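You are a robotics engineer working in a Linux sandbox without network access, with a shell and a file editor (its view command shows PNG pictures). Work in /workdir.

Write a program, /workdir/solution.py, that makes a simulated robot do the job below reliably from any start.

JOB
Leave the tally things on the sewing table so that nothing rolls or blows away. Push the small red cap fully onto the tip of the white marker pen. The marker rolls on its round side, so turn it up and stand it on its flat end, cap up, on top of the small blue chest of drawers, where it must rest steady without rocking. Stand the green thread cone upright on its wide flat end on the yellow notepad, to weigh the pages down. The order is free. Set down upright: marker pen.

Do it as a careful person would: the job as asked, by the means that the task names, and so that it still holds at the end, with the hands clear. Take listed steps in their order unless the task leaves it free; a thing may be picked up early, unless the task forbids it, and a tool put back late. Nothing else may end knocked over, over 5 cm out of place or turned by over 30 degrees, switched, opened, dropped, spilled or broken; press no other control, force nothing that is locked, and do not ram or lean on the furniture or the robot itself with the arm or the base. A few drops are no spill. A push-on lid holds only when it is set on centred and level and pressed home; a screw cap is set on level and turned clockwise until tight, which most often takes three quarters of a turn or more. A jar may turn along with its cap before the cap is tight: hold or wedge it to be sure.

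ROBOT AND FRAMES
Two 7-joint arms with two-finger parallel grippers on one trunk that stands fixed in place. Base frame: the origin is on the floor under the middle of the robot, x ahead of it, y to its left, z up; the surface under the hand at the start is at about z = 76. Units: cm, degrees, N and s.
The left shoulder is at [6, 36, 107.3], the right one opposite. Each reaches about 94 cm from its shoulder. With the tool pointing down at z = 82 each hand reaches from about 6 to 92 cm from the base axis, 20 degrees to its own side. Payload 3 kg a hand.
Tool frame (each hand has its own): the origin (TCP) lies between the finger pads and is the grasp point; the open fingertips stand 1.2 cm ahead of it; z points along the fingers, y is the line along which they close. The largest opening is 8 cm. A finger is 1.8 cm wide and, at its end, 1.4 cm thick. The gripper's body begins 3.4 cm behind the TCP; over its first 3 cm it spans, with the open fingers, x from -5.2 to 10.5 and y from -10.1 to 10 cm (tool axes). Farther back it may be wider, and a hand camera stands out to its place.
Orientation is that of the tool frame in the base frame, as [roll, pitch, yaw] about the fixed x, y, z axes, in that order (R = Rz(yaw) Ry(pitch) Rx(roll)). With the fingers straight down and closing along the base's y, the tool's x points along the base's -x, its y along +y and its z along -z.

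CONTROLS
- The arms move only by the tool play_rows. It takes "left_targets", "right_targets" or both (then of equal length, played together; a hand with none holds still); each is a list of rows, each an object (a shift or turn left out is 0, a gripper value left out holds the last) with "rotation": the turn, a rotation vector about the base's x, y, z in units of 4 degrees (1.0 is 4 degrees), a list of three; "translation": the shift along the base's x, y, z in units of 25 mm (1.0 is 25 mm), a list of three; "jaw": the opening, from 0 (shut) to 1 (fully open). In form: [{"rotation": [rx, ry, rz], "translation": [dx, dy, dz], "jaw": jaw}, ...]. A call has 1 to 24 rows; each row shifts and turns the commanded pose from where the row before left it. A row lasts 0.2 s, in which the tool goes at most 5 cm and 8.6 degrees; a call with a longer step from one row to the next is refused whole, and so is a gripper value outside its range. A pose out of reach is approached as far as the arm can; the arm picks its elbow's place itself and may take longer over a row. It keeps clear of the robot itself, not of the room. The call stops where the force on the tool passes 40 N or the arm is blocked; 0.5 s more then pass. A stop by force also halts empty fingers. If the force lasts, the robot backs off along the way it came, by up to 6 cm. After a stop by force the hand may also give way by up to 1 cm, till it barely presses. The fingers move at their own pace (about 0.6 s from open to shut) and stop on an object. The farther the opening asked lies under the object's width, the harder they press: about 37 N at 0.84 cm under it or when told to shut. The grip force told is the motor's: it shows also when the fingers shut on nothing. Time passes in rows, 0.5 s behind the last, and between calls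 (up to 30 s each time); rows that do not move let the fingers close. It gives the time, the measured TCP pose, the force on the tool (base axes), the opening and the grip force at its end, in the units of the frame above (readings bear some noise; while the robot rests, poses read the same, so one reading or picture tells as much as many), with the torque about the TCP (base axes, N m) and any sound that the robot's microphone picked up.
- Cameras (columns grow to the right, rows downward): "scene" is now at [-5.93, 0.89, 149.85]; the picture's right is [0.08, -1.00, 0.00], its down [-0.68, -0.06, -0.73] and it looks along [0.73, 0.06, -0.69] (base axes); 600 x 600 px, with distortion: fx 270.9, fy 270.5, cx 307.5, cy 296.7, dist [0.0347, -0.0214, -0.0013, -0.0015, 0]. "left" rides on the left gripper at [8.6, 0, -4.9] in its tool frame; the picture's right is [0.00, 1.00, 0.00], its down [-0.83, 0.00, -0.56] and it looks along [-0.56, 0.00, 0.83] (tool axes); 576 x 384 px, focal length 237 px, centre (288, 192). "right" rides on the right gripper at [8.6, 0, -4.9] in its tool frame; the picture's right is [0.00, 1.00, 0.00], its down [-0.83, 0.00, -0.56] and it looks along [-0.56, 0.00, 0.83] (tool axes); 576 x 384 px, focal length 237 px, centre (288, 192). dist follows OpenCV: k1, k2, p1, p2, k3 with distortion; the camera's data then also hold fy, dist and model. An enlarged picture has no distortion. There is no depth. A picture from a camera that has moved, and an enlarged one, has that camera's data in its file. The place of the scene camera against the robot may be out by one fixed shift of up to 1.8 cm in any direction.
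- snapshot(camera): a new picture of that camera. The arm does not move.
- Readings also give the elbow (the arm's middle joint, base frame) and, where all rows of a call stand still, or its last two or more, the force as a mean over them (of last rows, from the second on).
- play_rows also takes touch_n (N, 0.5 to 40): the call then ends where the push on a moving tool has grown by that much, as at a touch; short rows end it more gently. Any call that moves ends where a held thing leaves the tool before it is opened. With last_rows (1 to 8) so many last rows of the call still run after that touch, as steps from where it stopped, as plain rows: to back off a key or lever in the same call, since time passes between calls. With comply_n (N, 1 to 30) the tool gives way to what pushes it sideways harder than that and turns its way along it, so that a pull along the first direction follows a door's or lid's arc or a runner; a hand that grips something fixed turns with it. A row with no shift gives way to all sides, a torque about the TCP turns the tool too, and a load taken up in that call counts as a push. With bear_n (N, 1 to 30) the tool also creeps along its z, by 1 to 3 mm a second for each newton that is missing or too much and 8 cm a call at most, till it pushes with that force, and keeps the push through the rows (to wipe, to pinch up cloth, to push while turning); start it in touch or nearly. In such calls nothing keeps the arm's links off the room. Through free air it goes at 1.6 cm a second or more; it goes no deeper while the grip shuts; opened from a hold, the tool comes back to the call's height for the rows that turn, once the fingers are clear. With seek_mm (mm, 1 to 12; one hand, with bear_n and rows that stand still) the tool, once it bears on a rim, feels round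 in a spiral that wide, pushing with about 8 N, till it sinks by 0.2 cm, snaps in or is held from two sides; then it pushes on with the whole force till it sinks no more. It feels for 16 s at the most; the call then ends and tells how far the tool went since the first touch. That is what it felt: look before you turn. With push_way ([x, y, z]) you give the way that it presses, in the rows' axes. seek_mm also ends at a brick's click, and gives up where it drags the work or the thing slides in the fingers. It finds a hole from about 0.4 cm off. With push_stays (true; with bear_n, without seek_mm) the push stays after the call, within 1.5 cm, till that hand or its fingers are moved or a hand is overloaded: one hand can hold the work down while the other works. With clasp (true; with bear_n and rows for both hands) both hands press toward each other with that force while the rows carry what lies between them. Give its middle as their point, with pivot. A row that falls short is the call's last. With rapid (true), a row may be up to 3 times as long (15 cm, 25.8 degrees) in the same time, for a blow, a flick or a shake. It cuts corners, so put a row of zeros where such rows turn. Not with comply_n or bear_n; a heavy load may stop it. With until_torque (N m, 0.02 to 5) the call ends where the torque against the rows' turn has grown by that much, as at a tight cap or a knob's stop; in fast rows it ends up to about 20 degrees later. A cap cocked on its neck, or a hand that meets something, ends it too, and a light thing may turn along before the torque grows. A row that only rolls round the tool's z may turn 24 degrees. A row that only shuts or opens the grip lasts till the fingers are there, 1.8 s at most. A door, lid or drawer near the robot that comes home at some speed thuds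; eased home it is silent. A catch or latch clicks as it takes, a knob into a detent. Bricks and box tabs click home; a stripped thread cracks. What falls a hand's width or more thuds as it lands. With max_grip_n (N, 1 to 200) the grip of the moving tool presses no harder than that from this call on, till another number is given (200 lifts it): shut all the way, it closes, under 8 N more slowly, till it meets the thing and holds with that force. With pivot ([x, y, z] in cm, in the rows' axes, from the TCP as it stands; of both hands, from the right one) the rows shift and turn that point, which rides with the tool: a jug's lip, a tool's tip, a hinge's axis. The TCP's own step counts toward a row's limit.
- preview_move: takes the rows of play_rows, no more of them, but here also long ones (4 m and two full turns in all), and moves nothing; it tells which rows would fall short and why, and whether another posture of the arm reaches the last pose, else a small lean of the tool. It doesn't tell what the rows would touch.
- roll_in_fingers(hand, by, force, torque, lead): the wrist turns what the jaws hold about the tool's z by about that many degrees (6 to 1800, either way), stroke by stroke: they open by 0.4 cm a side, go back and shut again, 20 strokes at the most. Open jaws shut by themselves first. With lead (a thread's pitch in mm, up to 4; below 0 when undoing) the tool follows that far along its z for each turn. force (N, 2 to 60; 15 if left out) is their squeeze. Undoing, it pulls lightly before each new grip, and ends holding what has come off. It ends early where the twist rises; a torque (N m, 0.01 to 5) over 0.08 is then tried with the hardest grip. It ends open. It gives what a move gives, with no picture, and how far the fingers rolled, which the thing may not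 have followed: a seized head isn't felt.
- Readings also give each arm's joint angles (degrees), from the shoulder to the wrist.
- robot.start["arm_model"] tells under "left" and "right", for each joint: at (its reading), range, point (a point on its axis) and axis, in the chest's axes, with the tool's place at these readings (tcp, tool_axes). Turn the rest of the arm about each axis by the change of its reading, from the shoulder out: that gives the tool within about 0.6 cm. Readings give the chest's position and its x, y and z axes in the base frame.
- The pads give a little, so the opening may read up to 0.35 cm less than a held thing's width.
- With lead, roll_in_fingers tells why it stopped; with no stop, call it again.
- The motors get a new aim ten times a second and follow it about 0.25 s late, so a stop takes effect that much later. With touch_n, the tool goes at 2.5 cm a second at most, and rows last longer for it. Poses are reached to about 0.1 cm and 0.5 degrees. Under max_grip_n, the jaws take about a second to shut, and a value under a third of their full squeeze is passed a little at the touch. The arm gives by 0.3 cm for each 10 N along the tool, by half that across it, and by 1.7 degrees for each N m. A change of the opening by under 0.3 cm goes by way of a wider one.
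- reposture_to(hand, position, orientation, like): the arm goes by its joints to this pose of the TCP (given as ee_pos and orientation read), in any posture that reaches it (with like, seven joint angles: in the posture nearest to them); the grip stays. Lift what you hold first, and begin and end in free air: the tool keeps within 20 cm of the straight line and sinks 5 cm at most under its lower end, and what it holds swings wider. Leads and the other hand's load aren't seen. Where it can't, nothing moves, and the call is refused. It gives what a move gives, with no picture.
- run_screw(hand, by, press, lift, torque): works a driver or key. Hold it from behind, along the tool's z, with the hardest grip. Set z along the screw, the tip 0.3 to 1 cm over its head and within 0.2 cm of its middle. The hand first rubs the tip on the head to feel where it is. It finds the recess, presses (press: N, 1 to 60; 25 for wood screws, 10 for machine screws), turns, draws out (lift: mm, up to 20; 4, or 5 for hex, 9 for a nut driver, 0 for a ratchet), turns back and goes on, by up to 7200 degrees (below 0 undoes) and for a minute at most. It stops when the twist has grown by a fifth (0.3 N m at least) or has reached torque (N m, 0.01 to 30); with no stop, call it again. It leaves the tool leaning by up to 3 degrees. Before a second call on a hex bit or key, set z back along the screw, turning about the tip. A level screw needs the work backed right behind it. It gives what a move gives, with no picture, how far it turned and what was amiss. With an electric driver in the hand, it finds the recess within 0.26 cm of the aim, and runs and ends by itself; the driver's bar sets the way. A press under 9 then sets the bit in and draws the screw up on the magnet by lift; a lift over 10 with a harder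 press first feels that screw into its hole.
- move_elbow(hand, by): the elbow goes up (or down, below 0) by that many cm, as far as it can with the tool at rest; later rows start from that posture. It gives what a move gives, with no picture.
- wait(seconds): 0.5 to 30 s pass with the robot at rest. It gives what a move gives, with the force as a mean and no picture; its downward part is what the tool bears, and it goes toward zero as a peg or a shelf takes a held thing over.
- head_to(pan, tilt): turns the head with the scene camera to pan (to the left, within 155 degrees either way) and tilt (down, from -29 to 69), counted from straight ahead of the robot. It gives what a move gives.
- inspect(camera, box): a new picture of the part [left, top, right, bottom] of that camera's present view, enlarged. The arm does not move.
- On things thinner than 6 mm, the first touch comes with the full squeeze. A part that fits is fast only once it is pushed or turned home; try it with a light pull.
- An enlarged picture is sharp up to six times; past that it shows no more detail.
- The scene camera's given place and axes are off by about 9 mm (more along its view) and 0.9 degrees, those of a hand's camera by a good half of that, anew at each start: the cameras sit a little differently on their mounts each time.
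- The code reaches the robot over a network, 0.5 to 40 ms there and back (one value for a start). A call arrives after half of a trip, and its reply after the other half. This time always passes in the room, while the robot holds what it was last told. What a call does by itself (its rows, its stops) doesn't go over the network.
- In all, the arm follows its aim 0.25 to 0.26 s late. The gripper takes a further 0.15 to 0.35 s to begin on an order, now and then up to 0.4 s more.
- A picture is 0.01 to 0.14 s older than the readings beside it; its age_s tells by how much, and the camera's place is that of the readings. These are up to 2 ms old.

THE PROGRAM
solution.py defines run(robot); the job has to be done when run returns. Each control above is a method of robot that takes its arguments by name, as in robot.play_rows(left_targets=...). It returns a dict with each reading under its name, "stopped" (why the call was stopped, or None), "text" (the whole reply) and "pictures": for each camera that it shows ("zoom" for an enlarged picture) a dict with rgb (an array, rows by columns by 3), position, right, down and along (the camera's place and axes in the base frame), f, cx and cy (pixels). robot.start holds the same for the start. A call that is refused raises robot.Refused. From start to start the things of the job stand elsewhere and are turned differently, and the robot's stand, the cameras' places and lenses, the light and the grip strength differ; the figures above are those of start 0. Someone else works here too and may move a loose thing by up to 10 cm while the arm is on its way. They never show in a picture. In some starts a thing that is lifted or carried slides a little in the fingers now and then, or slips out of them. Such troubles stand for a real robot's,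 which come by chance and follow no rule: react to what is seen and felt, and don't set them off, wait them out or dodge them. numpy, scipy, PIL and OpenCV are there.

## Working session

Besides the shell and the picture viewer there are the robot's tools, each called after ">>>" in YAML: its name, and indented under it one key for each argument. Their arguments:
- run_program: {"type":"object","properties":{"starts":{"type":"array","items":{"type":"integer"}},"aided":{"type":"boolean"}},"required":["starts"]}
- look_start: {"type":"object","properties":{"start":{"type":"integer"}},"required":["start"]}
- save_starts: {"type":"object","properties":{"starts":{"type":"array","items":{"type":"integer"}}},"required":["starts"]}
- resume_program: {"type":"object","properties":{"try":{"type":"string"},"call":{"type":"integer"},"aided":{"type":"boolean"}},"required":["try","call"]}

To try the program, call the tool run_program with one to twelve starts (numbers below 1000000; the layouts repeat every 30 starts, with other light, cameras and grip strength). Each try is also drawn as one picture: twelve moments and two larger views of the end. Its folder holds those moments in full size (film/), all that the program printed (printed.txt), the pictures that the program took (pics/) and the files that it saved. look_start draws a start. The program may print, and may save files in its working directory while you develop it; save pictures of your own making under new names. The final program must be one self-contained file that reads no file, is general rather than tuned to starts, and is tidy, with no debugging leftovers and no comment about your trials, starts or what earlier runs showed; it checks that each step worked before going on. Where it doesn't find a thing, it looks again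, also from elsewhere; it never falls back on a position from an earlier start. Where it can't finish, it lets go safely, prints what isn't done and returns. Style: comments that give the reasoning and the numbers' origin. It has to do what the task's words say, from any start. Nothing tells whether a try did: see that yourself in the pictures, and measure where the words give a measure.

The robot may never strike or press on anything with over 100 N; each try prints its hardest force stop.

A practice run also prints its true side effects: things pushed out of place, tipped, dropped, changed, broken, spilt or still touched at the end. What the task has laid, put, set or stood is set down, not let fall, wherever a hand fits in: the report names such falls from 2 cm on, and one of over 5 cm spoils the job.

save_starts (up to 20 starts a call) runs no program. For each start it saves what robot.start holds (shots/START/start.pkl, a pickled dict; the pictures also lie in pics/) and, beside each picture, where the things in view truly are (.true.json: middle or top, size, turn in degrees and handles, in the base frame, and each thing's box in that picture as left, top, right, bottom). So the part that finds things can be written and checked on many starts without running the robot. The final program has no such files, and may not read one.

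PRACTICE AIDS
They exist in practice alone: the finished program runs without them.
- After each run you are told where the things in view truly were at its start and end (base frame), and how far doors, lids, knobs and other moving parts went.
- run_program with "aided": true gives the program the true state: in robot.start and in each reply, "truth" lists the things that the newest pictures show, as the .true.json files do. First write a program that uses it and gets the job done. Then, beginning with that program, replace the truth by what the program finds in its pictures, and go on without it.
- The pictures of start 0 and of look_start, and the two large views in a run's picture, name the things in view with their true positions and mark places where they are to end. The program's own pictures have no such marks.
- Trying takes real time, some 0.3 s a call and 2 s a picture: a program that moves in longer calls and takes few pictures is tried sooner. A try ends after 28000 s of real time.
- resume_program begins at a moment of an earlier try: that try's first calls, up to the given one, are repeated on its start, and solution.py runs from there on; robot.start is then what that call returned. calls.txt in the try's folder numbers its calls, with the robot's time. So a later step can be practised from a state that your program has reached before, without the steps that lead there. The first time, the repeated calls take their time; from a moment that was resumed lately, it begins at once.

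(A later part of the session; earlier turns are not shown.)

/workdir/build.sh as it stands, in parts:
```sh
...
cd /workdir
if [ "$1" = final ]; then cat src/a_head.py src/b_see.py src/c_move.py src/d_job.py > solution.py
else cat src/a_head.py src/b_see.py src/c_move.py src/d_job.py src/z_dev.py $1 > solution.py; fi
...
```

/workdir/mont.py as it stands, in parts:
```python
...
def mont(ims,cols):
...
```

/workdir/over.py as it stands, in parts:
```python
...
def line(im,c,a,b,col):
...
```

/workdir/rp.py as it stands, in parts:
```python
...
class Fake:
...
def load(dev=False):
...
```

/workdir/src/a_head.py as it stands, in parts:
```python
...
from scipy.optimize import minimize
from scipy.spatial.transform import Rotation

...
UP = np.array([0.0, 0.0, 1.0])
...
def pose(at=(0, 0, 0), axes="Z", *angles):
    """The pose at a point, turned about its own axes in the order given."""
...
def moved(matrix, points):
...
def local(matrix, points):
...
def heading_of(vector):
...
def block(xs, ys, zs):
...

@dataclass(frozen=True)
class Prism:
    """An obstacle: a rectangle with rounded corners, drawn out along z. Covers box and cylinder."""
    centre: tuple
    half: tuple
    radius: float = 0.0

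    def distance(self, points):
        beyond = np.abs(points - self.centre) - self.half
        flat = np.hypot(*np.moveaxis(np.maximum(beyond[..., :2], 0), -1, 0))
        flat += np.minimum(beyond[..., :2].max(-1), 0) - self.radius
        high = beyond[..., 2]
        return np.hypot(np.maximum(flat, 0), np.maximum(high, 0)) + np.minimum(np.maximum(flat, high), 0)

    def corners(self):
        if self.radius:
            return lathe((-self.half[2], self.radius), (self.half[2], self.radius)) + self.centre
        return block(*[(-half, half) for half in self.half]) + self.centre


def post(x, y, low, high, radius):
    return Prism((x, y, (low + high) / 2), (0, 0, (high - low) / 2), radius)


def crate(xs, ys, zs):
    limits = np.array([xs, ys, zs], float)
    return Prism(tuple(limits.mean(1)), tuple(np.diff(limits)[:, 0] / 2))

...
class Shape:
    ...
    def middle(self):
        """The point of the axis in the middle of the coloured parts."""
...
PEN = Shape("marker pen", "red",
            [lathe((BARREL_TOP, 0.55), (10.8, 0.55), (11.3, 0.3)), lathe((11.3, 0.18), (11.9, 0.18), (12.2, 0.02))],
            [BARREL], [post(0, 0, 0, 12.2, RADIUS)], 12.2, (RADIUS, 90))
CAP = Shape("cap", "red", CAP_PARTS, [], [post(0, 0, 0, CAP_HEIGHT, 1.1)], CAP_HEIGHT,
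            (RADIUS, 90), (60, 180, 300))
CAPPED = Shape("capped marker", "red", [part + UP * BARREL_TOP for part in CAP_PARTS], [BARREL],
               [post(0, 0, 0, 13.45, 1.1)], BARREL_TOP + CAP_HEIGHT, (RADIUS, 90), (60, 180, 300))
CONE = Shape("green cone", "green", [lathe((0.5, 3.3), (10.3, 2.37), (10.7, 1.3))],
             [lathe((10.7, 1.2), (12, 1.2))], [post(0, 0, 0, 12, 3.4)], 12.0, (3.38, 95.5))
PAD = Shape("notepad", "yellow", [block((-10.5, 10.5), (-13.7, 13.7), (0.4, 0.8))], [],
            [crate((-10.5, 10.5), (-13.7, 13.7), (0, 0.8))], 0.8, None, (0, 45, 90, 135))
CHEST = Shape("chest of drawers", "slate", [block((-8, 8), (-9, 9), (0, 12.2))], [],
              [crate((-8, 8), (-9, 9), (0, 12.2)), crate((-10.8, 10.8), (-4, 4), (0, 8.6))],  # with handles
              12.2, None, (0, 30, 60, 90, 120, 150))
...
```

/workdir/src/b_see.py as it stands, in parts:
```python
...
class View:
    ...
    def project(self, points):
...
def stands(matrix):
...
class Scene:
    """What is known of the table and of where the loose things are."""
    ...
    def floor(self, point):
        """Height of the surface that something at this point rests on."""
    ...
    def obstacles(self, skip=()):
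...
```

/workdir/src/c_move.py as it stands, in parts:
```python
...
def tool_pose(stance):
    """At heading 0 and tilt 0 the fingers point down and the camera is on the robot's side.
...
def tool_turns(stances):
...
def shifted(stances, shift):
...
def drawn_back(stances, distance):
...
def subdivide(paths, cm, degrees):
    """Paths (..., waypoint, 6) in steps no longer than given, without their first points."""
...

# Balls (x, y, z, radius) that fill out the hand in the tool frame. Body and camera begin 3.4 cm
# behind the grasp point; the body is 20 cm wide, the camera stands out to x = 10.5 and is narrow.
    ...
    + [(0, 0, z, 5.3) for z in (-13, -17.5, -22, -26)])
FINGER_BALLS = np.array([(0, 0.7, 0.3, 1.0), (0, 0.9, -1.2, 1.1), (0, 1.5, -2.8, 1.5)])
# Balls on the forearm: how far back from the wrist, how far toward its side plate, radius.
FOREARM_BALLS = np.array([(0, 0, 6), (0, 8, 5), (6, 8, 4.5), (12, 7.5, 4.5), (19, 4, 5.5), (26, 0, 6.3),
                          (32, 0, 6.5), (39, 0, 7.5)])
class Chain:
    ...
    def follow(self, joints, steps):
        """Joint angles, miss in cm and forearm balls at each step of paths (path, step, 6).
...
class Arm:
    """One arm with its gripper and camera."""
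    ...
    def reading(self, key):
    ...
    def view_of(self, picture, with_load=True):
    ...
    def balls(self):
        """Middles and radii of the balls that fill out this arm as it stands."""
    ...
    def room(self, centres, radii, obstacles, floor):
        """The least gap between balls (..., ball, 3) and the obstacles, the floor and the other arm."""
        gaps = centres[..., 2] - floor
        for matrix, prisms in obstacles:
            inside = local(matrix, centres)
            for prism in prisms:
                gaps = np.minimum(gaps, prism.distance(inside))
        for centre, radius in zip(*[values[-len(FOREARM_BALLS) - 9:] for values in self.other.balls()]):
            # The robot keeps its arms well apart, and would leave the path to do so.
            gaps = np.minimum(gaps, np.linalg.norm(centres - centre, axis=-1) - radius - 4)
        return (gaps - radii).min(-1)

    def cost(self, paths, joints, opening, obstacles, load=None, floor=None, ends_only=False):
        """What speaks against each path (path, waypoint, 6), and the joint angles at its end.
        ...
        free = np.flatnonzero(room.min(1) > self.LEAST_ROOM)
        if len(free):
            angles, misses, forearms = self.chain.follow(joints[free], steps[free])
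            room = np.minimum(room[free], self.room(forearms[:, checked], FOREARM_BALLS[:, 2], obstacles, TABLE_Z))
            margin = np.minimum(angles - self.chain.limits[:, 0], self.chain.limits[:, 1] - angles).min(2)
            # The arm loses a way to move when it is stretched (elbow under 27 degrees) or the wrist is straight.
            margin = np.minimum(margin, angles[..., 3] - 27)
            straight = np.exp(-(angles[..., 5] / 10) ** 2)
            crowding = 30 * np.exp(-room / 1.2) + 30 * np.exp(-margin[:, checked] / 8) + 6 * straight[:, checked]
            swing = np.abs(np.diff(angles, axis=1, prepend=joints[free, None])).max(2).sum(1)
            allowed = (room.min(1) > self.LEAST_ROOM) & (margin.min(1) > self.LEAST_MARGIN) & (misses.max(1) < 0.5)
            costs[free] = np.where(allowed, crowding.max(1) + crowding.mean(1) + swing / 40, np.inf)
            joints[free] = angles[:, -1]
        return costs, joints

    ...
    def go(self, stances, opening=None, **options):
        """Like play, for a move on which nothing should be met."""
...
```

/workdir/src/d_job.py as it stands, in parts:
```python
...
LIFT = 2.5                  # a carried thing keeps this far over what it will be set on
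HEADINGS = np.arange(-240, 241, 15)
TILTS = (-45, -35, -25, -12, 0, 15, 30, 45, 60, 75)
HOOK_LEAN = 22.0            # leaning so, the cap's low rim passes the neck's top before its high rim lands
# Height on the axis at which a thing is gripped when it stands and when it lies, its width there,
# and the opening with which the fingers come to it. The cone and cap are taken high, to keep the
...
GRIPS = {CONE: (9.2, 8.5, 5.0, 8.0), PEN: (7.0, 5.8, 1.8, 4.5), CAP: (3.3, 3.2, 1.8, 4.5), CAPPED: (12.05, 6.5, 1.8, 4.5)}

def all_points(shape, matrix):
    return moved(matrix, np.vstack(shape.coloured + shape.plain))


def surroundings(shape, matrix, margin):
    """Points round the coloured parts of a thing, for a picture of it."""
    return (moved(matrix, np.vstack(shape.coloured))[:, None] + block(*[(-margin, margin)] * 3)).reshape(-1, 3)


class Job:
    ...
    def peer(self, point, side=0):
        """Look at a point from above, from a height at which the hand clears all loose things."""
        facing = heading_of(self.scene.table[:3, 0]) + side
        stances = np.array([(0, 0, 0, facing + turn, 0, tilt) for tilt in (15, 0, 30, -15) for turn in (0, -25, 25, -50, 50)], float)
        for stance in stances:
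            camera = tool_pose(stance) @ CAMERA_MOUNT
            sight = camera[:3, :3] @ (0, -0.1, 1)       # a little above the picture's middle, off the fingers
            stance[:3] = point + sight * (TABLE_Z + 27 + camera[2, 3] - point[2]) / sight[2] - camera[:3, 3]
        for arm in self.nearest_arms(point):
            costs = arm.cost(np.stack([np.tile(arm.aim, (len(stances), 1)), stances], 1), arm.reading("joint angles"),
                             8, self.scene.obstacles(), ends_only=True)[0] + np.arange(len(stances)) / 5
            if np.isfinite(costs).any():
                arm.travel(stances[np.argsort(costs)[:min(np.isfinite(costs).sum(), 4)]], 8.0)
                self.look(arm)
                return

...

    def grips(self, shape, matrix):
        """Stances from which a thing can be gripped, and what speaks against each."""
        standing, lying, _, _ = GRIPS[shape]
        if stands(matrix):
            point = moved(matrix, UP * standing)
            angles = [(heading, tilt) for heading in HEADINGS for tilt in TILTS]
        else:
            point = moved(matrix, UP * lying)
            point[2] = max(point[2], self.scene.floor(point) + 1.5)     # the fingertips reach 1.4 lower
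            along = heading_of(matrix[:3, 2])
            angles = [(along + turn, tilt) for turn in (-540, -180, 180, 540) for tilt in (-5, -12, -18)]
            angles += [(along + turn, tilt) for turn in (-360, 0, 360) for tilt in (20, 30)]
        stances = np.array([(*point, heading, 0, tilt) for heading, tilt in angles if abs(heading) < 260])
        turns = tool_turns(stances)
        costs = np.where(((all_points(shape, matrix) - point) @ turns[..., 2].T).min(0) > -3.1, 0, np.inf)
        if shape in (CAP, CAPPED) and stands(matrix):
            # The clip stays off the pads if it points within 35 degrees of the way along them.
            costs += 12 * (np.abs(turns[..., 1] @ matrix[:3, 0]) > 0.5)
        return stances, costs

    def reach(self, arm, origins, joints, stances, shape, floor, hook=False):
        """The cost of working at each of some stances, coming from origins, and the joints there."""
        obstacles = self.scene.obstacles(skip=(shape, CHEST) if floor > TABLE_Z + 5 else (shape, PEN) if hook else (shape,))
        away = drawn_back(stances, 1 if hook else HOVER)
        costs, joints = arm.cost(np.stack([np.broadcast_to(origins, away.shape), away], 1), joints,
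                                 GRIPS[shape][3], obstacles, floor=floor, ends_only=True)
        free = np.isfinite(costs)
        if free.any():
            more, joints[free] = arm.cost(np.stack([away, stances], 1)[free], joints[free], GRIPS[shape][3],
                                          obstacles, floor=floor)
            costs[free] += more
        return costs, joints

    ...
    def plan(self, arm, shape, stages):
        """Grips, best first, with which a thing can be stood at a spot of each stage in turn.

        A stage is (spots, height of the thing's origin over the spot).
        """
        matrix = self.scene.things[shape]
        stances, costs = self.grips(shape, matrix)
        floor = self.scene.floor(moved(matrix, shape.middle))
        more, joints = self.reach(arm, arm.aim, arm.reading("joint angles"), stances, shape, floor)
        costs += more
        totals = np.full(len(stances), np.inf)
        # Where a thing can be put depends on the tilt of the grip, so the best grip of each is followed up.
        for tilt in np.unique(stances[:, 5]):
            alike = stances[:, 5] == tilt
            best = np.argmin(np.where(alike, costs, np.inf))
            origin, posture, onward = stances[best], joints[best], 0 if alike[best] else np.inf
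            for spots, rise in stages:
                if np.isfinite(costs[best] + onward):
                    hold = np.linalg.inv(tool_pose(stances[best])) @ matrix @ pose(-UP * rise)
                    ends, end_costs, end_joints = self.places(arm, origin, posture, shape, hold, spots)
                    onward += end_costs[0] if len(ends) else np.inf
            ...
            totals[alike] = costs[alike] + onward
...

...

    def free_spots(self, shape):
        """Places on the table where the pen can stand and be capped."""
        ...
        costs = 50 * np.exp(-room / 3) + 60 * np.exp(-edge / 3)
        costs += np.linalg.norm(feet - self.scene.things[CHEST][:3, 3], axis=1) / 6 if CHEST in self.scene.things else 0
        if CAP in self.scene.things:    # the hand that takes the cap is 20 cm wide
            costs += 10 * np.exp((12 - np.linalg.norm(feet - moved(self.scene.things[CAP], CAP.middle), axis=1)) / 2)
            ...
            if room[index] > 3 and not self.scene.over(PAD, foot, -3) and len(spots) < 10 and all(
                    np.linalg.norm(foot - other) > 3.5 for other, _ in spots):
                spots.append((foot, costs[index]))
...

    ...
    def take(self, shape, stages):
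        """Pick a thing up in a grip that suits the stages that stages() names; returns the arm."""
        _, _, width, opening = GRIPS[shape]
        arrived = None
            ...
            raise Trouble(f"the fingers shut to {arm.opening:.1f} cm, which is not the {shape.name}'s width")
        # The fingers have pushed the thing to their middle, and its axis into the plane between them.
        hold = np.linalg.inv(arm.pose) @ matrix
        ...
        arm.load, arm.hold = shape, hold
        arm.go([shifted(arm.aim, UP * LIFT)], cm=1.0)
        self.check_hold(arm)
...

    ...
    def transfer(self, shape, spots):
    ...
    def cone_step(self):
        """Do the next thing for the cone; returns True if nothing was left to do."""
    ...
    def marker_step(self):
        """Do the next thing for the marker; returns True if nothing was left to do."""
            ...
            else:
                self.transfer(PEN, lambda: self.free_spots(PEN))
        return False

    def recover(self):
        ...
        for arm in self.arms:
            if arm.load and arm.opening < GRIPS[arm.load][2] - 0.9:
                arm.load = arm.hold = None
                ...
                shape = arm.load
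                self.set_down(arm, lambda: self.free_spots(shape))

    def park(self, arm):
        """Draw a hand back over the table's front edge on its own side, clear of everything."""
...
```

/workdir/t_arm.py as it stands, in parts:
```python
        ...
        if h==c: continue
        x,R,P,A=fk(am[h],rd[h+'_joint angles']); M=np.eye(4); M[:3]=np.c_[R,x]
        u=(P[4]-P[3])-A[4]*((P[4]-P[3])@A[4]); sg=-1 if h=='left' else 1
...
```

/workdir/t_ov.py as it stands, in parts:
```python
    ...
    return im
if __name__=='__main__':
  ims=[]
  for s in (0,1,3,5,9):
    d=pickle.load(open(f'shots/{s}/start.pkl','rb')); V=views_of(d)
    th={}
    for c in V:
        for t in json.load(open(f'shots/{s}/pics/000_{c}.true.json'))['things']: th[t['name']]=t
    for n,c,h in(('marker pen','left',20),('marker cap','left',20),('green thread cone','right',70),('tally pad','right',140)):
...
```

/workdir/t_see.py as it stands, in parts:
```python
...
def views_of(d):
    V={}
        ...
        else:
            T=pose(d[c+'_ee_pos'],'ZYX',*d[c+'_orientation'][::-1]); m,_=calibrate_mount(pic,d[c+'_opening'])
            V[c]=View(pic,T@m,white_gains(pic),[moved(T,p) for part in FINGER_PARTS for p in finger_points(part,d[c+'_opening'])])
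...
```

>>> run_program:
  starts: [0]
  aided: true

```text
start 0: the program ran to its end; ended at 38 s after 19 calls; force stops 0; side effects: none; picture: runs/014_start0/film.png
truly, at the start (base frame, cm): marker pen middle [61.9, 25.9, 76.9], turned 124.0 degrees; small parts chest middle [79.3, 28.1, 82.1], turned -99.0 degrees; green thread cone middle [54.9, -26.2, 82.0], turned -90.0 degrees; tally pad middle [77.0, -28.2, 76.4], turned 179.0 degrees; red thread cone middle [73.5, -9.0, 89.0], turned 180.0 degrees; marker cap middle [58.0, 14.8, 78.3], turned 180.0 degrees; upper parts drawer middle [79.2, 27.3, 83.7], slid to 0.0 (shut 0.0, open 11.0); lower parts drawer middle [79.2, 27.3, 77.9], slid to 0.0 (shut 0.0, open 11.0); handwheel middle [88.3, 14.5, 96.2], turned to 0.0 degrees (shut 0.0, open 360.0); stitch length dial middle [96.5, 20.6, 92.8], turned to -15.0 degrees (shut -105.0, open 105.0)
truly, at the end (base frame, cm): marker pen middle [61.9, 25.9, 76.9], turned 124.0 degrees; small parts chest middle [79.3, 28.1, 82.1], turned -99.0 degrees; green thread cone middle [54.9, -26.2, 82.0], turned -90.0 degrees; tally pad middle [77.0, -28.2, 76.4], turned 179.0 degrees; marker cap middle [58.0, 14.8, 78.3], turned 180.0 degrees; red thread cone middle [73.5, -9.0, 89.0], turned 180.0 degrees
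truly, parts that move: upper parts drawer slides from 0 (shut) to 110 (open) mm: 0 at the start, 0 to 0 on the way, 0 at the end; lower parts drawer slides from 0 (shut) to 110 (open) mm: 0 at the start, 0 to 0 on the way, 0 at the end; handwheel turns from 0 (shut) to 360 (open) degrees: 0 at the start, 0 to 0 on the way, 0 at the end; stitch length dial turns from -105 (shut) to 105 (open) degrees: -15 at the start, -15 to -15 on the way, -15 at the end
#3 look 1.7s left chest err [0.1  0.03 0.  ] | cap err [-0.2   0.14  0.05] | marke err [-0.11 -0.08  0.  ]L
#3 look 0.3s right chest err [0.1  0.03 0.  ] | cap err [-0.2   0.14  0.05] | marke err [-0.11 -0.08  0.  ]L | green err [ 0.08 -0.1   0.  ] | notep err [0.26 0.69 0.  ]
[ 8.55  0.89 -4.57]
```

```bash
cd /workdir; cat > t1.py <<'EOF'
from rp import *
import cv2
from mont import mont
m=load(); globals().update({k:v for k,v in m.__dict__.items() if not k.startswith('__')})
r=Fake('runs/014_start0'); j=Job(r); L,R=j.arms; ims=[]
for n,k,rep in r.log:
    j.link.readings.update(rep)
    if n=='inspect' and k['camera']=='right':
        v=R.view_of(rep['pictures']['zoom']); im=cv2.resize((255*(v.image[...,::-1]/255).clip(0,1)**.7).astype(np.uint8),None,fx=1.1,fy=1.1)
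        for B,col in((block((-5.2,10.5),(-10,10),(-6.4,-3.4)),(255,0,255)),(block((-3.2,3.2),(-10.3,10.3),(-10.3,-3.4)),(0,255,255))):
          U=(v.project(moved(L.pose,B))*1.1).astype(int)
          for i in range(8):
            for b in(1,2,4):
                if not i&b: cv2.line(im,tuple(map(int,U[i])),tuple(map(int,U[i|b])),col,1,cv2.LINE_AA)
        ims.append(im)
cv2.imwrite('pics/show.png',mont(ims,3))
EOF
python3 t1.py
```

```text
(no output)
```

View /workdir/pics/show.png

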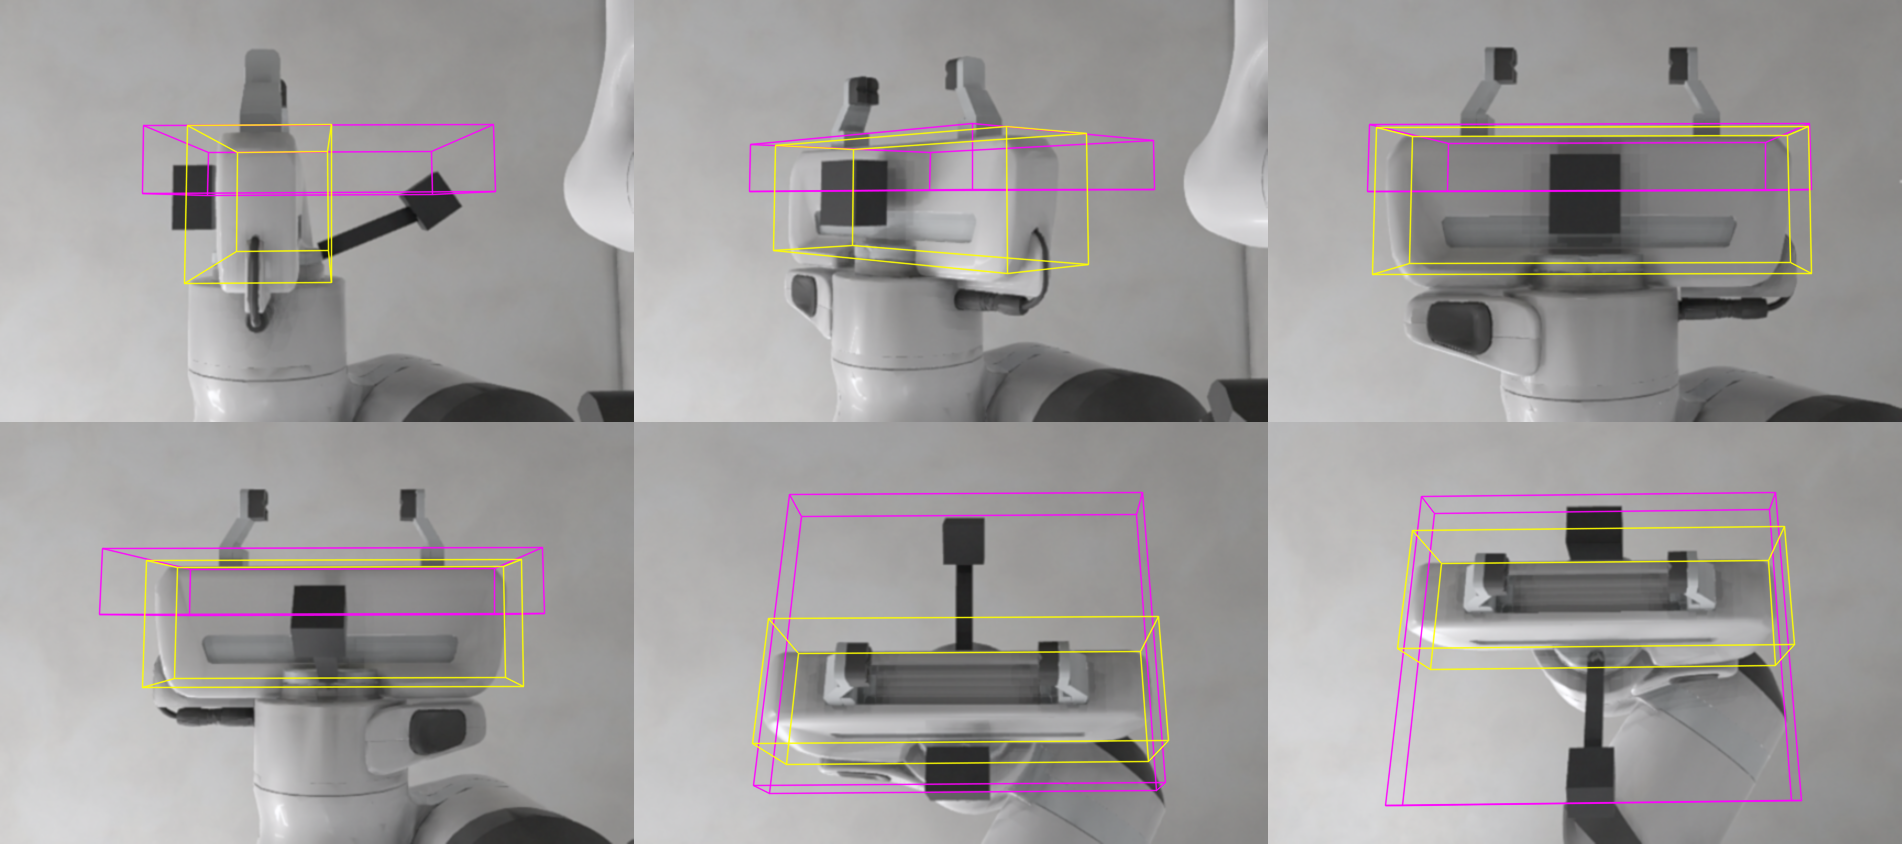

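```bash
cd /workdir; python3 - <<'EOF'
s=open('src/c_move.py').read()
i=s.index('# Balls (x, y, z, radius) that fill'); j=s.index('FINGER_BALLS =')
s=s[:i]+'''# Balls (x, y, z, radius) that fill out the hand in the tool frame, as the other hand's camera shows it.
HAND_BALLS = np.array(
    [(0, y, -5.9, 2.5) for y in np.linspace(-7.8, 7.8, 9)]                  # the slim, wide body
    + [(x, y, -4.7, 1.3) for x in (-0.9, 0.9) for y in (-8.9, 8.9)]
    + [(-3.7, 0, -6, 2.0), (-3.7, 0, -7.5, 2.0)]                            # a block on its back
    + [(9.2, 0, -6, 2.0), (6.8, 0, -7.5, 1.2), (4.5, 0, -8.5, 1.2)]         # the camera on its stalk
    + [(0, y, -8.5, 3.0) for y in np.linspace(-7.4, 7.4, 6)]
    + [(0, y, -13, 3.4) for y in (-6.6, 6.6)]                               # knob and cable
    + [(0, 0, z, 5.3) for z in (-14, -18, -22, -26)])                       # the wrist
'''+s[j:]
s=s.replace('''        for centre, radius in zip(*[values[-len(FOREARM_BALLS) - 9:] for values in self.other.balls()]):
            # The robot keeps its arms well apart, and would leave the path to do so.
            gaps = np.minimum(gaps, np.linalg.norm(centres - centre, axis=-1) - radius - 4)
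        return (gaps - radii).min(-1)
''','''        # The robot keeps its arms a few cm apart, and would leave the path to do so.
        others, other_radii = self.other.balls()
        apart = cdist(centres.reshape(-1, 3), others) - other_radii - 4
        return (np.minimum(gaps, apart.min(1).reshape(gaps.shape)) - radii).min(-1)
''')
s=s.replace('''            crowding = 30 * np.exp(-room / 1.2) + 30 * np.exp(-margin[:, checked] / 8) + 6 * straight[:, checked]
''','''            crowding = 30 * np.exp(-np.abs(room) / 1.2) + (30 * np.exp(-np.abs(margin) / 8) + 6 * straight)[:, checked]
''')
open('src/c_move.py','w').write(s)
s=open('src/a_head.py').read()
s=s.replace('from scipy.spatial.transform','from scipy.spatial.distance import cdist\nfrom scipy.spatial.transform')
open('src/a_head.py','w').write(s)
s=open('src/d_job.py').read()
s=s.replace('''        costs += np.linalg.norm(feet - self.scene.things[CHEST][:3, 3], axis=1) / 6 if CHEST in self.scene.things else 0
''','''        # The level hand needs room behind it, which the front of the table has; and a short way is a safe one.
        costs += grid[:, 0] / 3 + np.linalg.norm(feet - near, axis=1) / 4
''').replace("def free_spots(self, shape):","def free_spots(self, shape, near):").replace("np.linalg.norm(foot - other) > 3.5","np.linalg.norm(foot - other) > 4.5")
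s=s.replace('''                self.transfer(PEN, lambda: self.free_spots(PEN))''','''                near = moved(self.scene.things[PEN], PEN.middle)
                self.transfer(PEN, lambda: self.free_spots(PEN, near))''')
s=s.replace("self.free_spots(shape))","self.free_spots(shape, arm.aim[:3]))")
open('src/d_job.py','w').write(s)
EOF
cat > t_plan.py <<'EOF'
"""Planner test with true poses and a kinematic stand-in for the robot."""
from rp import *
import json,time
np.set_printoptions(precision=0,suppress=True,linewidth=200)
m=load(); globals().update({k:v for k,v in m.__dict__.items() if not k.startswith('__')})
N={'marker pen':PEN,'marker cap':CAP,'small parts chest':CHEST,'green thread cone':CONE,'tally pad':PAD}
class Rb:
    Refused=KeyError
def setup(s):
    d=pickle.load(open(f'shots/{s}/start.pkl','rb')); r=Rb(); r.start=d; j=Job(r)
    th={}
    for c in('left','right','scene'):
        for t in json.load(open(f'shots/{s}/pics/000_{c}.true.json'))['things']: th[t['name']]=t
    yaw=45 if s==14 else 0
    T=pose(np.array(th['marker cap']['centre'])*[1,1,0]+[0,0,76],'Z',yaw)@pose((-6,-19.8,0))
    j.scene=Scene(T)
    for a,o in zip(j.arms,j.arms[::-1]): a.scene,a.other=j.scene,o
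    for n,sh in N.items():
        t=th[n]; M=(pose(t['centre'],'ZY',t['yaw']+90,90) if sh is PEN else pose(t['centre'],'Z',t['yaw']+90*(sh is CAP)))@pose(-UP*sh.height/2)
        if sh is CAP: M=M@pose((-.2,0,0))
        j.scene.things[sh]=M
    return j
OUT=[]
def play(self,stances,opening=None,cm=3.,degrees=7.,**o):
    steps=subdivide(np.vstack([self.aim,stances]),2,6)
    q,miss,_=self.chain.follow(self.reading('joint angles')[None],steps[None])
    self.aim=steps[-1]; T=tool_pose(self.aim); R=self.link.readings
    R[self.name+'_joint angles']=q[0,-1]; R[self.name+'_ee_pos']=T[:3,3]; R[self.name+'_orientation']=Rotation.from_matrix(T[:3,:3]).as_euler('xyz',degrees=True)
    if opening is not None: R[self.name+'_opening']=opening
    if miss.max()>.5: OUT.append('MISS%.1f'%miss.max())
    if o.get('touch_n')==2:
        self.aim=shifted(self.aim,UP*1.2); R[self.name+'_ee_pos']=self.aim[:3]; return 'touch'
def grip(self,o,**k): self.link.readings[self.name+'_opening']=o or self.width
Arm.play=play; Arm.grip=grip
Job.look=lambda *a:None; Job.check_hold=lambda *a:None; Job.press_home=lambda s,arm:arm.go([shifted(arm.aim,-UP*1.5)]); Arm.close_up=lambda *a:None
def focus(self,arm,shape,p=None): arm.width=GRIPS[shape][2]; return True
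Job.focus=focus
_t=Arm.travel
def travel(self,goals,opening=None):
    a=self.aim; p=None
    i=_t(self,goals,opening)
    c=self.cost(self.aim[None,None].repeat(2,1),self.reading('joint angles'),self.opening,self.scene.obstacles(),self.load and (self.load,self.hold))[0][0]
    if np.abs(a-self.aim).max()>1 and self.aim[2]!=108: OUT.append(f"{self.name[0]}{'#%d'%i if i else ''}{self.aim[[0,1,3,5]].round().astype(int).tolist()}c{c:.0f}".replace(' ',''))
    return i
Arm.travel=travel
if __name__=='__main__':
  for s in map(int,sys.argv[1:]) if len(sys.argv)>1 else range(30):
    j=setup(s); OUT.clear(); t0=time.time()
    try:
        j.cone_step(); OUT.append('|'); [j.park(a) for a in j.arms]
        j.marker_step(); OUT.append('|'); j.marker_step(); j.park(j.arms[0]); OUT.append(str(j.marker_step() and j.cone_step()))
    except Trouble as e: OUT.append('TROUBLE '+str(e))
    print(s,' '.join(OUT),'%.0fs'%(time.time()-t0),flush=True)
EOF
export OMP_NUM_THREADS=1 OPENBLAS_NUM_THREADS=1; (python3 t_plan.py $(seq 0 14) > /tmp/a.txt 2>&1 & python3 t_plan.py $(seq 15 29) > /tmp/b.txt 2>&1; wait); cat /tmp/a.txt /tmp/b.txt
```

```text
0 r[58,-30,-45,45]c6 r[77,-28,-105,45]c4 | l[60,25,34,-18]c2 l[59,29,105,72]c8 | l[57,12,-105,30]c1 l[59,28,-45,30]c11 l[79,28,-165,30]c7 True 18s
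1 r[58,-31,-45,45]c6 r[82,-22,-105,45]c4 | l[60,30,34,-18]c2 l[67,32,90,72]c8 | l[58,21,-75,-12]c3 l[67,31,-45,-12]c11 l[78,13,-15,-12]c8 True 15s
2 r[64,-47,-75,60]c5 r[94,-33,-150,60]c5 | l[65,25,34,-18]c2 l[74,27,105,72]c8 | l[63,18,-90,-25]c3 l[74,26,-60,-25]c11 l[83,5,-30,-25]c8 True 13s
3 r[63,-29,-45,45]c6 r[78,-18,-90,45]c4 | l[60,35,34,-18]c3 l[59,39,90,72]c8 | l[56,21,-120,45]c2 l[59,38,-60,45]c11 l[79,25,-165,45]c8 True 15s
4 r[57,-21,-75,45]c6 r[75,-29,-120,45]c4 | l[60,30,34,-18]c2 l[61,34,90,72]c8 | l[56,17,-120,30]c1 l[61,33,-60,30]c11 l[82,21,-180,30]c8 True 15s
5 r[62,-28,-75,60]c5 r[86,-33,-120,60]c4 | TROUBLE no hand can take the marker pen where it has to go 6s
6 r[65,-38,-60,45]c6 r[87,-32,-120,45]c4 | l[65,25,34,-18]c5 l[66,29,90,72]c8 | l[60,13,-150,30]c1 l[66,28,-150,30]c11 l[83,10,-180,30]c8 True 12s
7 r[57,-28,-75,60]c5 r[77,-36,-120,60]c4 | l[60,25,34,-18]c2 l[59,29,105,72]c8 | l[57,12,-105,30]c1 l[59,28,-45,30]c11 l[80,27,-165,30]c8 True 16s
8 r[62,-26,-45,45]c6 r[78,-22,-90,45]c4 | l[60,30,34,-18]c7 l[63,34,90,72]c8 | l[57,20,15,-12]c2 l[63,33,45,-12]c11 l[76,13,15,-12]c8 True 15s
9 r[66,-30,-60,45]c6 r[84,-24,-105,45]c4 | l[65,30,34,-18]c1 l[68,34,90,72]c8 | l[61,17,-120,30]c1 l[68,33,-75,30]c11 l[85,15,-165,30]c8 True 19s
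10 r[64,-27,-60,60]c5 r[91,-25,-135,60]c4 | l[65,30,34,-18]c3 l[74,32,105,72]c8 | l[63,21,-75,-12]c2 l[74,31,-45,-12]c11 l[84,12,-15,-12]c10 True 19s
11 r[57,-37,-75,60]c5 r[87,-19,-120,60]c4 | TROUBLE no hand can take the marker pen where it has to go 7s
12 r[60,-25,-60,45]c6 r[76,-23,-105,45]c4 | l[60,35,34,-18]c3 l[59,39,90,72]c8 | l[57,22,-105,30]c1 l[59,38,-90,30]c11 l[81,35,-165,30]c8 True 16s
13 r[60,-34,-45,45]c6 r[82,-23,-105,45]c4 | l[60,30,34,-18]c5 l[61,34,90,72]c8 | l[57,20,15,-12]c2 l[61,33,45,-12]c11 l[77,14,0,-12]c8 True 15s
14 l[57,17,-105,60]c6 l[57,19,-105,45]c6 l[76,43,-120,45]c5 | TROUBLE no hand can take the marker pen where it has to go 11s
15 r[64,-19,-60,45]c6 r[81,-16,-105,45]c4 | l[65,35,34,-18]c2 l[66,39,105,72]c8 | l[61,22,-120,30]c1 l[66,38,-120,30]c11 l[86,27,-180,30]c8 True 15s
16 r[66,-36,-60,45]c6 r[84,-19,-105,45]c4 | l[65,30,34,-18]c1 l[64,34,90,72]c8 | l[62,17,-105,30]c1 l[64,33,-90,30]c11 l[87,23,-180,30]c8 True 13s
17 r[71,-38,-90,60]c5 r[93,-29,-135,60]c5 | l[60,30,34,-18]c3 l[67,32,90,72]c8 | l[58,21,-75,-12]c3 l[67,31,-60,-12]c11 l[77,11,-30,-12]c8 True 13s
18 r[61,-32,-60,45]c6 r[79,-21,-105,45]c4 | l[60,30,34,-18]c2 l[63,34,90,72]c8 | l[57,17,-105,30]c1 l[63,33,-75,30]c11 l[82,18,-180,30]c8 True 14s
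19 r[58,-26,-75,45]c6 r[78,-32,-120,45]c4 | TROUBLE no hand can take the marker pen where it has to go 6s
20 r[59,-18,-60,60]c5 r[92,-22,-135,60]c5 | l[60,35,34,-18]c2 l[69,37,105,72]c8 | l[58,26,-75,-12]c2 l[69,36,-45,-12]c11 l[79,15,-15,-12]c8 True 14s
21 r[61,-39,-75,45]c6 r[81,-26,-105,45]c4 | l[60,30,34,-18]c3 l[67,32,90,72]c8 | l[58,21,-75,-12]c3 l[67,31,-45,-12]c11 l[79,12,-15,-12]c8 True 14s
22 r[60,-32,-60,60]c5 r[96,-30,-150,60]c10 | TROUBLE no hand can take the marker pen where it has to go 5s
23 r[65,-36,-75,45]c6 r[86,-34,-120,45]c4 | l[65,25,34,-18]c2 l[72,27,105,72]c8 | l[63,16,-75,-12]c2 l[72,26,-45,-12]c11 l[82,8,-15,-12]c9 True 14s
24 r[60,-38,-45,45]c6 r[77,-25,-90,45]c4 | l[60,30,34,-18]c3 l[59,34,90,72]c8 | l[56,17,-120,30]c1 l[59,33,-75,30]c11 l[81,24,-180,30]c8 True 18s
25 r[65,-33,-60,45]c6 r[83,-26,-105,45]c4 | l[65,30,34,-18]c1 l[64,34,105,72]c8 | l[62,17,-105,30]c1 l[64,33,-105,30]c11 l[85,29,-165,30]c8 True 19s
26 r[61,-11,75,-12]c5 r[82,-23,30,-12]c4 | l[65,35,34,-18]c2 l[72,37,105,72]c8 | l[63,26,-75,-12]c2 l[72,36,-45,-12]c11 l[84,16,-15,-12]c8 True 19s
27 r[64,-19,-75,45]c6 r[80,-20,-105,45]c4 | l[60,30,34,-18]c5 l[59,34,90,72]c8 | l[56,17,-120,30]c2 l[59,33,-45,30]c11 l[78,26,-150,30]c7 True 14s
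28 r[58,-37,-60,45]c6 r[73,-26,-90,45]c4 | l[60,30,34,-18]c13 l[63,34,90,72]c8 | l[56,16,-120,45]c1 l[63,33,-105,45]c11 l[77,15,-180,45]c8 True 15s
29 r[59,-42,-75,60]c5 r[89,-32,-135,60]c4 | l[60,25,34,-18]c2 l[59,29,75,72]c8 | l[56,12,-120,30]c1 l[59,28,-45,30]c11 l[80,18,-165,30]c8 True 16s
```

```bash
cd /workdir; python3 - <<'EOF'
s=open('src/d_job.py').read()
i=s.index('# Height on the axis at which'); j=s.index('def all_points')
s=s[:i]+'''

@dataclass(frozen=True)
class Grip:
    """How a kind of thing is taken."""
    standing: float         # height on its axis at which it is gripped when it stands
    lying: tuple            # the same when it lies, best first
    width: float
    opening: float          # with which the fingers come to it


# Standing things are taken high, so that their tops stay off the gripper's body. A lying one is
# taken far enough from its foot for the hand, which is then nearly level, to clear the table.
GRIPS = {CONE: Grip(9.2, (8.5, 7.0), 5.2, 8.0), PEN: Grip(7.0, (5.8, 4.6, 7.0), 1.7, 4.5),
         CAP: Grip(3.3, (3.2,), 1.8, 4.5), CAPPED: Grip(12.05, (6.5, 5.0), 1.7, 4.5)}


def settled(hold):
    """The pose of a thing in the tool once the flat pads have pushed it straight and to their middle."""
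    axis = hold[:3, 2]
    on_axis = moved(hold, UP * (-hold[:3, 3] @ axis))
    turn = np.eye(4)
    turn[:3, :3] = Rotation.align_vectors([axis * (1, 0, 1)], [axis])[0].as_matrix()
    return pose(on_axis * (1, 0, 1)) @ turn @ pose(-on_axis) @ hold


'''+s[s.index('def surroundings'):]
i=s.index('    def grips(self'); j=s.index('    def reach(self')
s=s[:i]+'''    def grips(self, shape, matrix):
        """Stances from which a thing can be gripped, what speaks against each, and where on it they grip."""
        grip = GRIPS[shape]
        if stands(matrix):
            choices = [(grip.standing, heading, tilt, 0) for heading in HEADINGS for tilt in TILTS]
        else:
            # The camera is on the side of its top, so that it still shows when the thing is turned up.
            # Where room is short the pads may close askew: they then turn the thing into line.
            choices = [(along, heading_of(matrix[:3, 2]) + turn + askew, tilt, 3 * rank + abs(askew) / 2)
                       for rank, along in enumerate(grip.lying) for turn in (-180, 180) for tilt in (-5, -12, -18, -25)
                       for askew in ((0,) if shape is CONE else (0, -12, 12, -24, 24))]
        alongs, headings, tilts, costs = np.array(choices, float).T
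        points = moved(matrix, np.outer(alongs, UP))
        # The fingertips reach up to 1.45 cm below the grasp point.
        points[:, 2] = np.maximum(points[:, 2], self.scene.floor(points[0]) + 1.55)
        stances = np.c_[points, headings, 0 * tilts, tilts]
        turns = tool_turns(stances)
        balls = local(matrix, HAND_BALLS[:, :3] @ np.swapaxes(turns, 1, 2) + points[:, None])
        gaps = np.min([prism.distance(balls) - HAND_BALLS[:, 3] for prism in shape.prisms], (0, 2))
        costs[gaps < 0.5] = np.inf
        if shape in (CAP, CAPPED) and stands(matrix):
            # The clip stays off the pads if it points within 35 degrees of the way along them.
            costs += 12 * (np.abs(turns[..., 1] @ matrix[:3, 0]) > 0.5)
        return stances, costs, alongs

'''+s[j:]
s=s.replace("stances, costs = self.grips(shape, matrix)","stances, costs, alongs = self.grips(shape, matrix)")
s=s.replace('''        # Where a thing can be put depends on the tilt of the grip, so the best grip of each is followed up.
        for tilt in np.unique(stances[:, 5]):
            alike = stances[:, 5] == tilt
            best = np.argmin(np.where(alike, costs, np.inf))
            origin, posture, onward = stances[best], joints[best], 0 if alike[best] else np.inf
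            for spots, rise in stages:
                if np.isfinite(costs[best] + onward):
                    hold = np.linalg.inv(tool_pose(stances[best])) @ matrix @ pose(-UP * rise)
''','''        # Where a thing can be put depends on where and at what tilt it is gripped, not on the heading.
        for along, tilt in set(zip(alongs[np.isfinite(costs)], stances[np.isfinite(costs), 5])):
            alike = (alongs == along) & (stances[:, 5] == tilt)
            best = np.argmin(np.where(alike, costs, np.inf))
            origin, posture, onward = stances[best], joints[best], 0
            for spots, rise in stages:
                if np.isfinite(onward):
                    hold = settled(np.linalg.inv(tool_pose(stances[best])) @ matrix) @ pose(-UP * rise)
''')
i=s.index('        # The fingers have pushed the thing'); j=s.index('        arm.go([shifted(arm.aim, UP * LIFT)], cm=1.0)')
s=s[:i]+'        arm.load, arm.hold = shape, settled(np.linalg.inv(arm.pose) @ matrix)\n'+s[j:]
s=s.replace("GRIPS[shape][3]","GRIPS[shape].opening").replace("GRIPS[shape][2]","GRIPS[shape].width").replace("GRIPS[arm.load][2]","GRIPS[arm.load].width")
s=s.replace("_, _, width, opening = GRIPS[shape]","width, opening = GRIPS[shape].width, GRIPS[shape].opening")
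open('src/d_job.py','w').write(s)
s=open('src/a_head.py').read()
s=s.replace("[post(0, 0, 0, 12, 3.4)], 12.0","[post(0, 0, 0, 5, 3.4), post(0, 0, 5, 8, 2.9), post(0, 0, 8, 10.5, 2.5), post(0, 0, 0, 12, 1.2)], 12.0")
open('src/a_head.py','w').write(s)
EOF
sed -i 's/GRIPS\[shape\]\[2\]/GRIPS[shape].width/' t_plan.py
export OMP_NUM_THREADS=1 OPENBLAS_NUM_THREADS=1; (python3 t_plan.py 5 11 0 > /tmp/a.txt 2>&1 & python3 t_plan.py 14 19 22 > /tmp/b.txt 2>&1; wait); cat /tmp/a.txt /tmp/b.txt
```

```text
5 r[62,-28,-75,60]c2 r[86,-33,-120,60]c4 | l[61,25,58,-5]c31 l[59,29,90,85]c8 | l[53,15,-180,45]c2 l[59,28,-165,45]c12 l[70,8,-180,45]c7 True 10s
11 r[57,-37,-75,60]c2 r[87,-19,-120,60]c4 | l[59,36,10,-25]c10 l[59,39,90,65]c8 | l[53,24,-165,45]c3 l[59,38,-90,45]c11 l[74,19,-180,45]c8 True 15s
0 r[58,-30,-45,45]c2 r[77,-28,-105,45]c4 | l[60,25,34,-12]c1 l[59,29,105,78]c8 | l[57,12,-105,30]c1 l[59,28,-45,30]c11 l[79,28,-165,30]c7 True 17s
14 l[57,17,-105,60]c3 l[57,19,-105,45]c2 l[76,43,-120,45]c5 | l[17,67,55,-12]c58 l[23,75,150,78]c8 | l[18,62,150,60]c11 l[23,74,135,60]c11 l[39,62,120,60]c8 True 13s
19 r[58,-26,-75,45]c2 r[78,-32,-120,45]c4 | l[60,25,10,-12]c9 l[59,29,90,78]c8 | l[53,14,-165,45]c2 l[59,28,-90,45]c11 l[72,8,-180,45]c7 True 13s
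22 r[60,-32,-60,60]c2 r[96,-30,-150,60]c10 | l[59,31,10,-25]c13 l[59,34,90,65]c8 | l[53,20,-180,45]c3 l[59,33,-165,45]c12 l[71,13,-180,45]c8 True 12s
```

```bash
cd /workdir; cat > t1.py <<'EOF'
from t_plan import *
np.set_printoptions(precision=1,suppress=True,linewidth=200)
for s in (5,14):
    j=setup(s); j.cone_step(); [j.park(a) for a in j.arms]; arm=j.arms[0]; print(arm.aim,arm.reading('joint angles'))
    M=j.scene.things[PEN]; st,c,al=j.grips(PEN,M)
    aw=drawn_back(st,7)
    steps=subdivide(np.stack([np.tile(arm.aim,(len(st),1)),aw,st],1),4,10)
    q,miss,fa=arm.chain.follow(np.tile(arm.reading('joint angles'),(len(st),1)),steps)
    T=np.swapaxes(tool_turns(st),1,2); ob=j.scene.obstacles(skip=(PEN,))
    room=arm.room(HAND_BALLS[:,:3]@T+st[:,None,:3],HAND_BALLS[:,3],ob,76)
    room2=arm.room(HAND_BALLS[:,:3]@T+aw[:,None,:3],HAND_BALLS[:,3],ob,76)
    c2,_=j.reach(arm,arm.aim,arm.reading('joint angles'),st,PEN,76.)
    o=np.argsort(c+np.where(np.isfinite(c2),c2,200-50*room+np.abs(q[:,-1,6])/3))
    for i in o[:14]: print(al[i],st[i,[3,5]],'c',c[i],'%.0f'%c2[i],'room %.1f %.1f'%(room[i],room2[i]),q[i,-1],'%.1f'%miss[i].max())
EOF
python3 t1.py
```

```text
[ 48.  36. 108.   0.   0.   0.] [  5.6 -22.7  -5.2 140.9  -2.3  61.8   1.9]
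4.6 [58. -5.] c 15.0 31 room 1.2 2.1 [ 12.2  33.6  -2.6 120.8  -7.9  23.9  75.2] 0.0
5.8 [58. -5.] c 12.0 47 room 0.8 1.5 [ 12.4  32.7  -2.1 122.6  -9.   23.2  76.9] 0.0
4.6 [46. -5.] c 9.0 59 room 0.9 0.9 [ 12.1  33.5  -2.6 121.4  -7.2  22.4  62.5] 0.0
7.0 [58. -5.] c 18.0 70 room 0.7 0.8 [ 12.7  31.8  -1.7 124.3 -10.   22.4  78.6] 0.0
5.8 [46. -5.] c 6.0 inf room 0.2 0.3 [ 12.4  32.6  -2.2 123.2  -8.2  21.6  64.1] 0.0
4.6 [34. -5.] c 3.0 inf room 0.0 0.2 [ 11.8  33.4  -2.4 122.   -5.9  21.1  49.4] 0.0
4.6 [ 46. -12.] c 9.0 inf room 0.2 -0.1 [ 14.6  33.3  -5.5 123.  -22.6  18.4  77.4] 0.0
4.6 [ 58. -12.] c 15.0 inf room 0.2 0.9 [ 14.2  33.6  -4.6 121.5 -23.3  22.2  89.9] 0.0
5.8 [ 58. -12.] c 12.0 inf room -0.1 0.2 [ 14.4  32.7  -4.  123.1 -24.9  21.8  92.1] 0.0
4.6 [-302.   -5.] c 15.0 inf room 1.2 2.1 [  12.    33.6   -2.5  120.8   -8.1   23.9 -284.7] 0.0
5.8 [34. -5.] c 0.0 inf room -0.7 -0.3 [ 12.3  32.5  -2.1 123.8  -6.9  20.3  50.9] 0.0
4.6 [22. -5.] c 9.0 inf room -0.6 -0.2 [ 11.5  33.3  -2.1 122.5  -4.3  20.   35.8] 0.0
4.6 [ 34. -12.] c 3.0 inf room -0.6 -0.6 [ 14.7  33.2  -5.9 124.4 -20.4  14.7  63.4] 0.0
7.0 [ 10. -25.] c 18.0 inf room -0.1 2.8 [ 35.1  37.8 -31.7 126.7 -66.6 -10.2  91.3] 0.0
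[ 41.4  71.4 108.   45.    0.    0. ] [-126.8  -34.5   71.8  124.9   34.7   71.   -26.3]
4.6 [ 55. -18.] c 15.0 66 room 1.7 1.9 [ -71.7   20.1    7.2  143.5  147.3    1.4 -157.6] 0.1
5.8 [ 55. -18.] c 12.0 83 room 1.2 1.6 [ -75.8   19.5    9.6  144.4  155.3    1.4 -167.5] 0.2
4.6 [91. -5.] c 9.0 inf room 2.5 2.9 [-179.6  -31.8  128.1  152.9   83.8   21.1  -37.9] 0.0
5.8 [91. -5.] c 6.0 inf room 2.4 2.3 [-178.3  -30.8  128.   154.5   85.6   20.3  -39. ] 0.0
4.6 [79. -5.] c 3.0 inf room 2.3 2.2 [-187.1  -27.4  134.3  153.1   81.8   16.9  -50.5] 0.0
7.0 [ 55. -18.] c 18.0 102 room 0.5 1.7 [ -78.    18.7   10.8  146.   160.5    2.  -173.8] 2.0
7.0 [91. -5.] c 12.0 inf room 1.9 1.8 [-176.7  -30.   127.7  156.1   87.7   19.6  -40.1] 0.0
5.8 [79. -5.] c 0.0 inf room 1.7 1.7 [-186.3  -26.3  134.6  154.7   83.8   15.9  -51.9] 0.0
4.6 [ 91. -12.] c 9.0 inf room 1.9 1.9 [-176.6  -34.6  128.7  152.2  102.1   17.4  -51. ] 0.0
5.8 [ 91. -12.] c 6.0 inf room 1.8 1.4 [-173.7  -34.7  127.4  153.8  104.4   18.   -51.9] 0.0
4.6 [ 79. -12.] c 3.0 inf room 1.8 1.5 [-189.5  -27.6  138.6  151.2  104.9   11.7  -71.1] 0.0
4.6 [67. -5.] c 9.0 inf room 1.8 1.9 [-196.4  -23.6  142.1  153.4   78.7   13.1  -62.2] 0.0
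4.6 [ 55. -12.] c 15.0 inf room 1.7 1.9 [-89.   18.8  19.1 164.5  10.5 -14.2 -27. ] 2.5
7.0 [ 55. -12.] c 18.0 125 room 0.8 1.2 [-113.3   27.9   52.3  162.2   57.8  -23.   -69.7] 0.2
```

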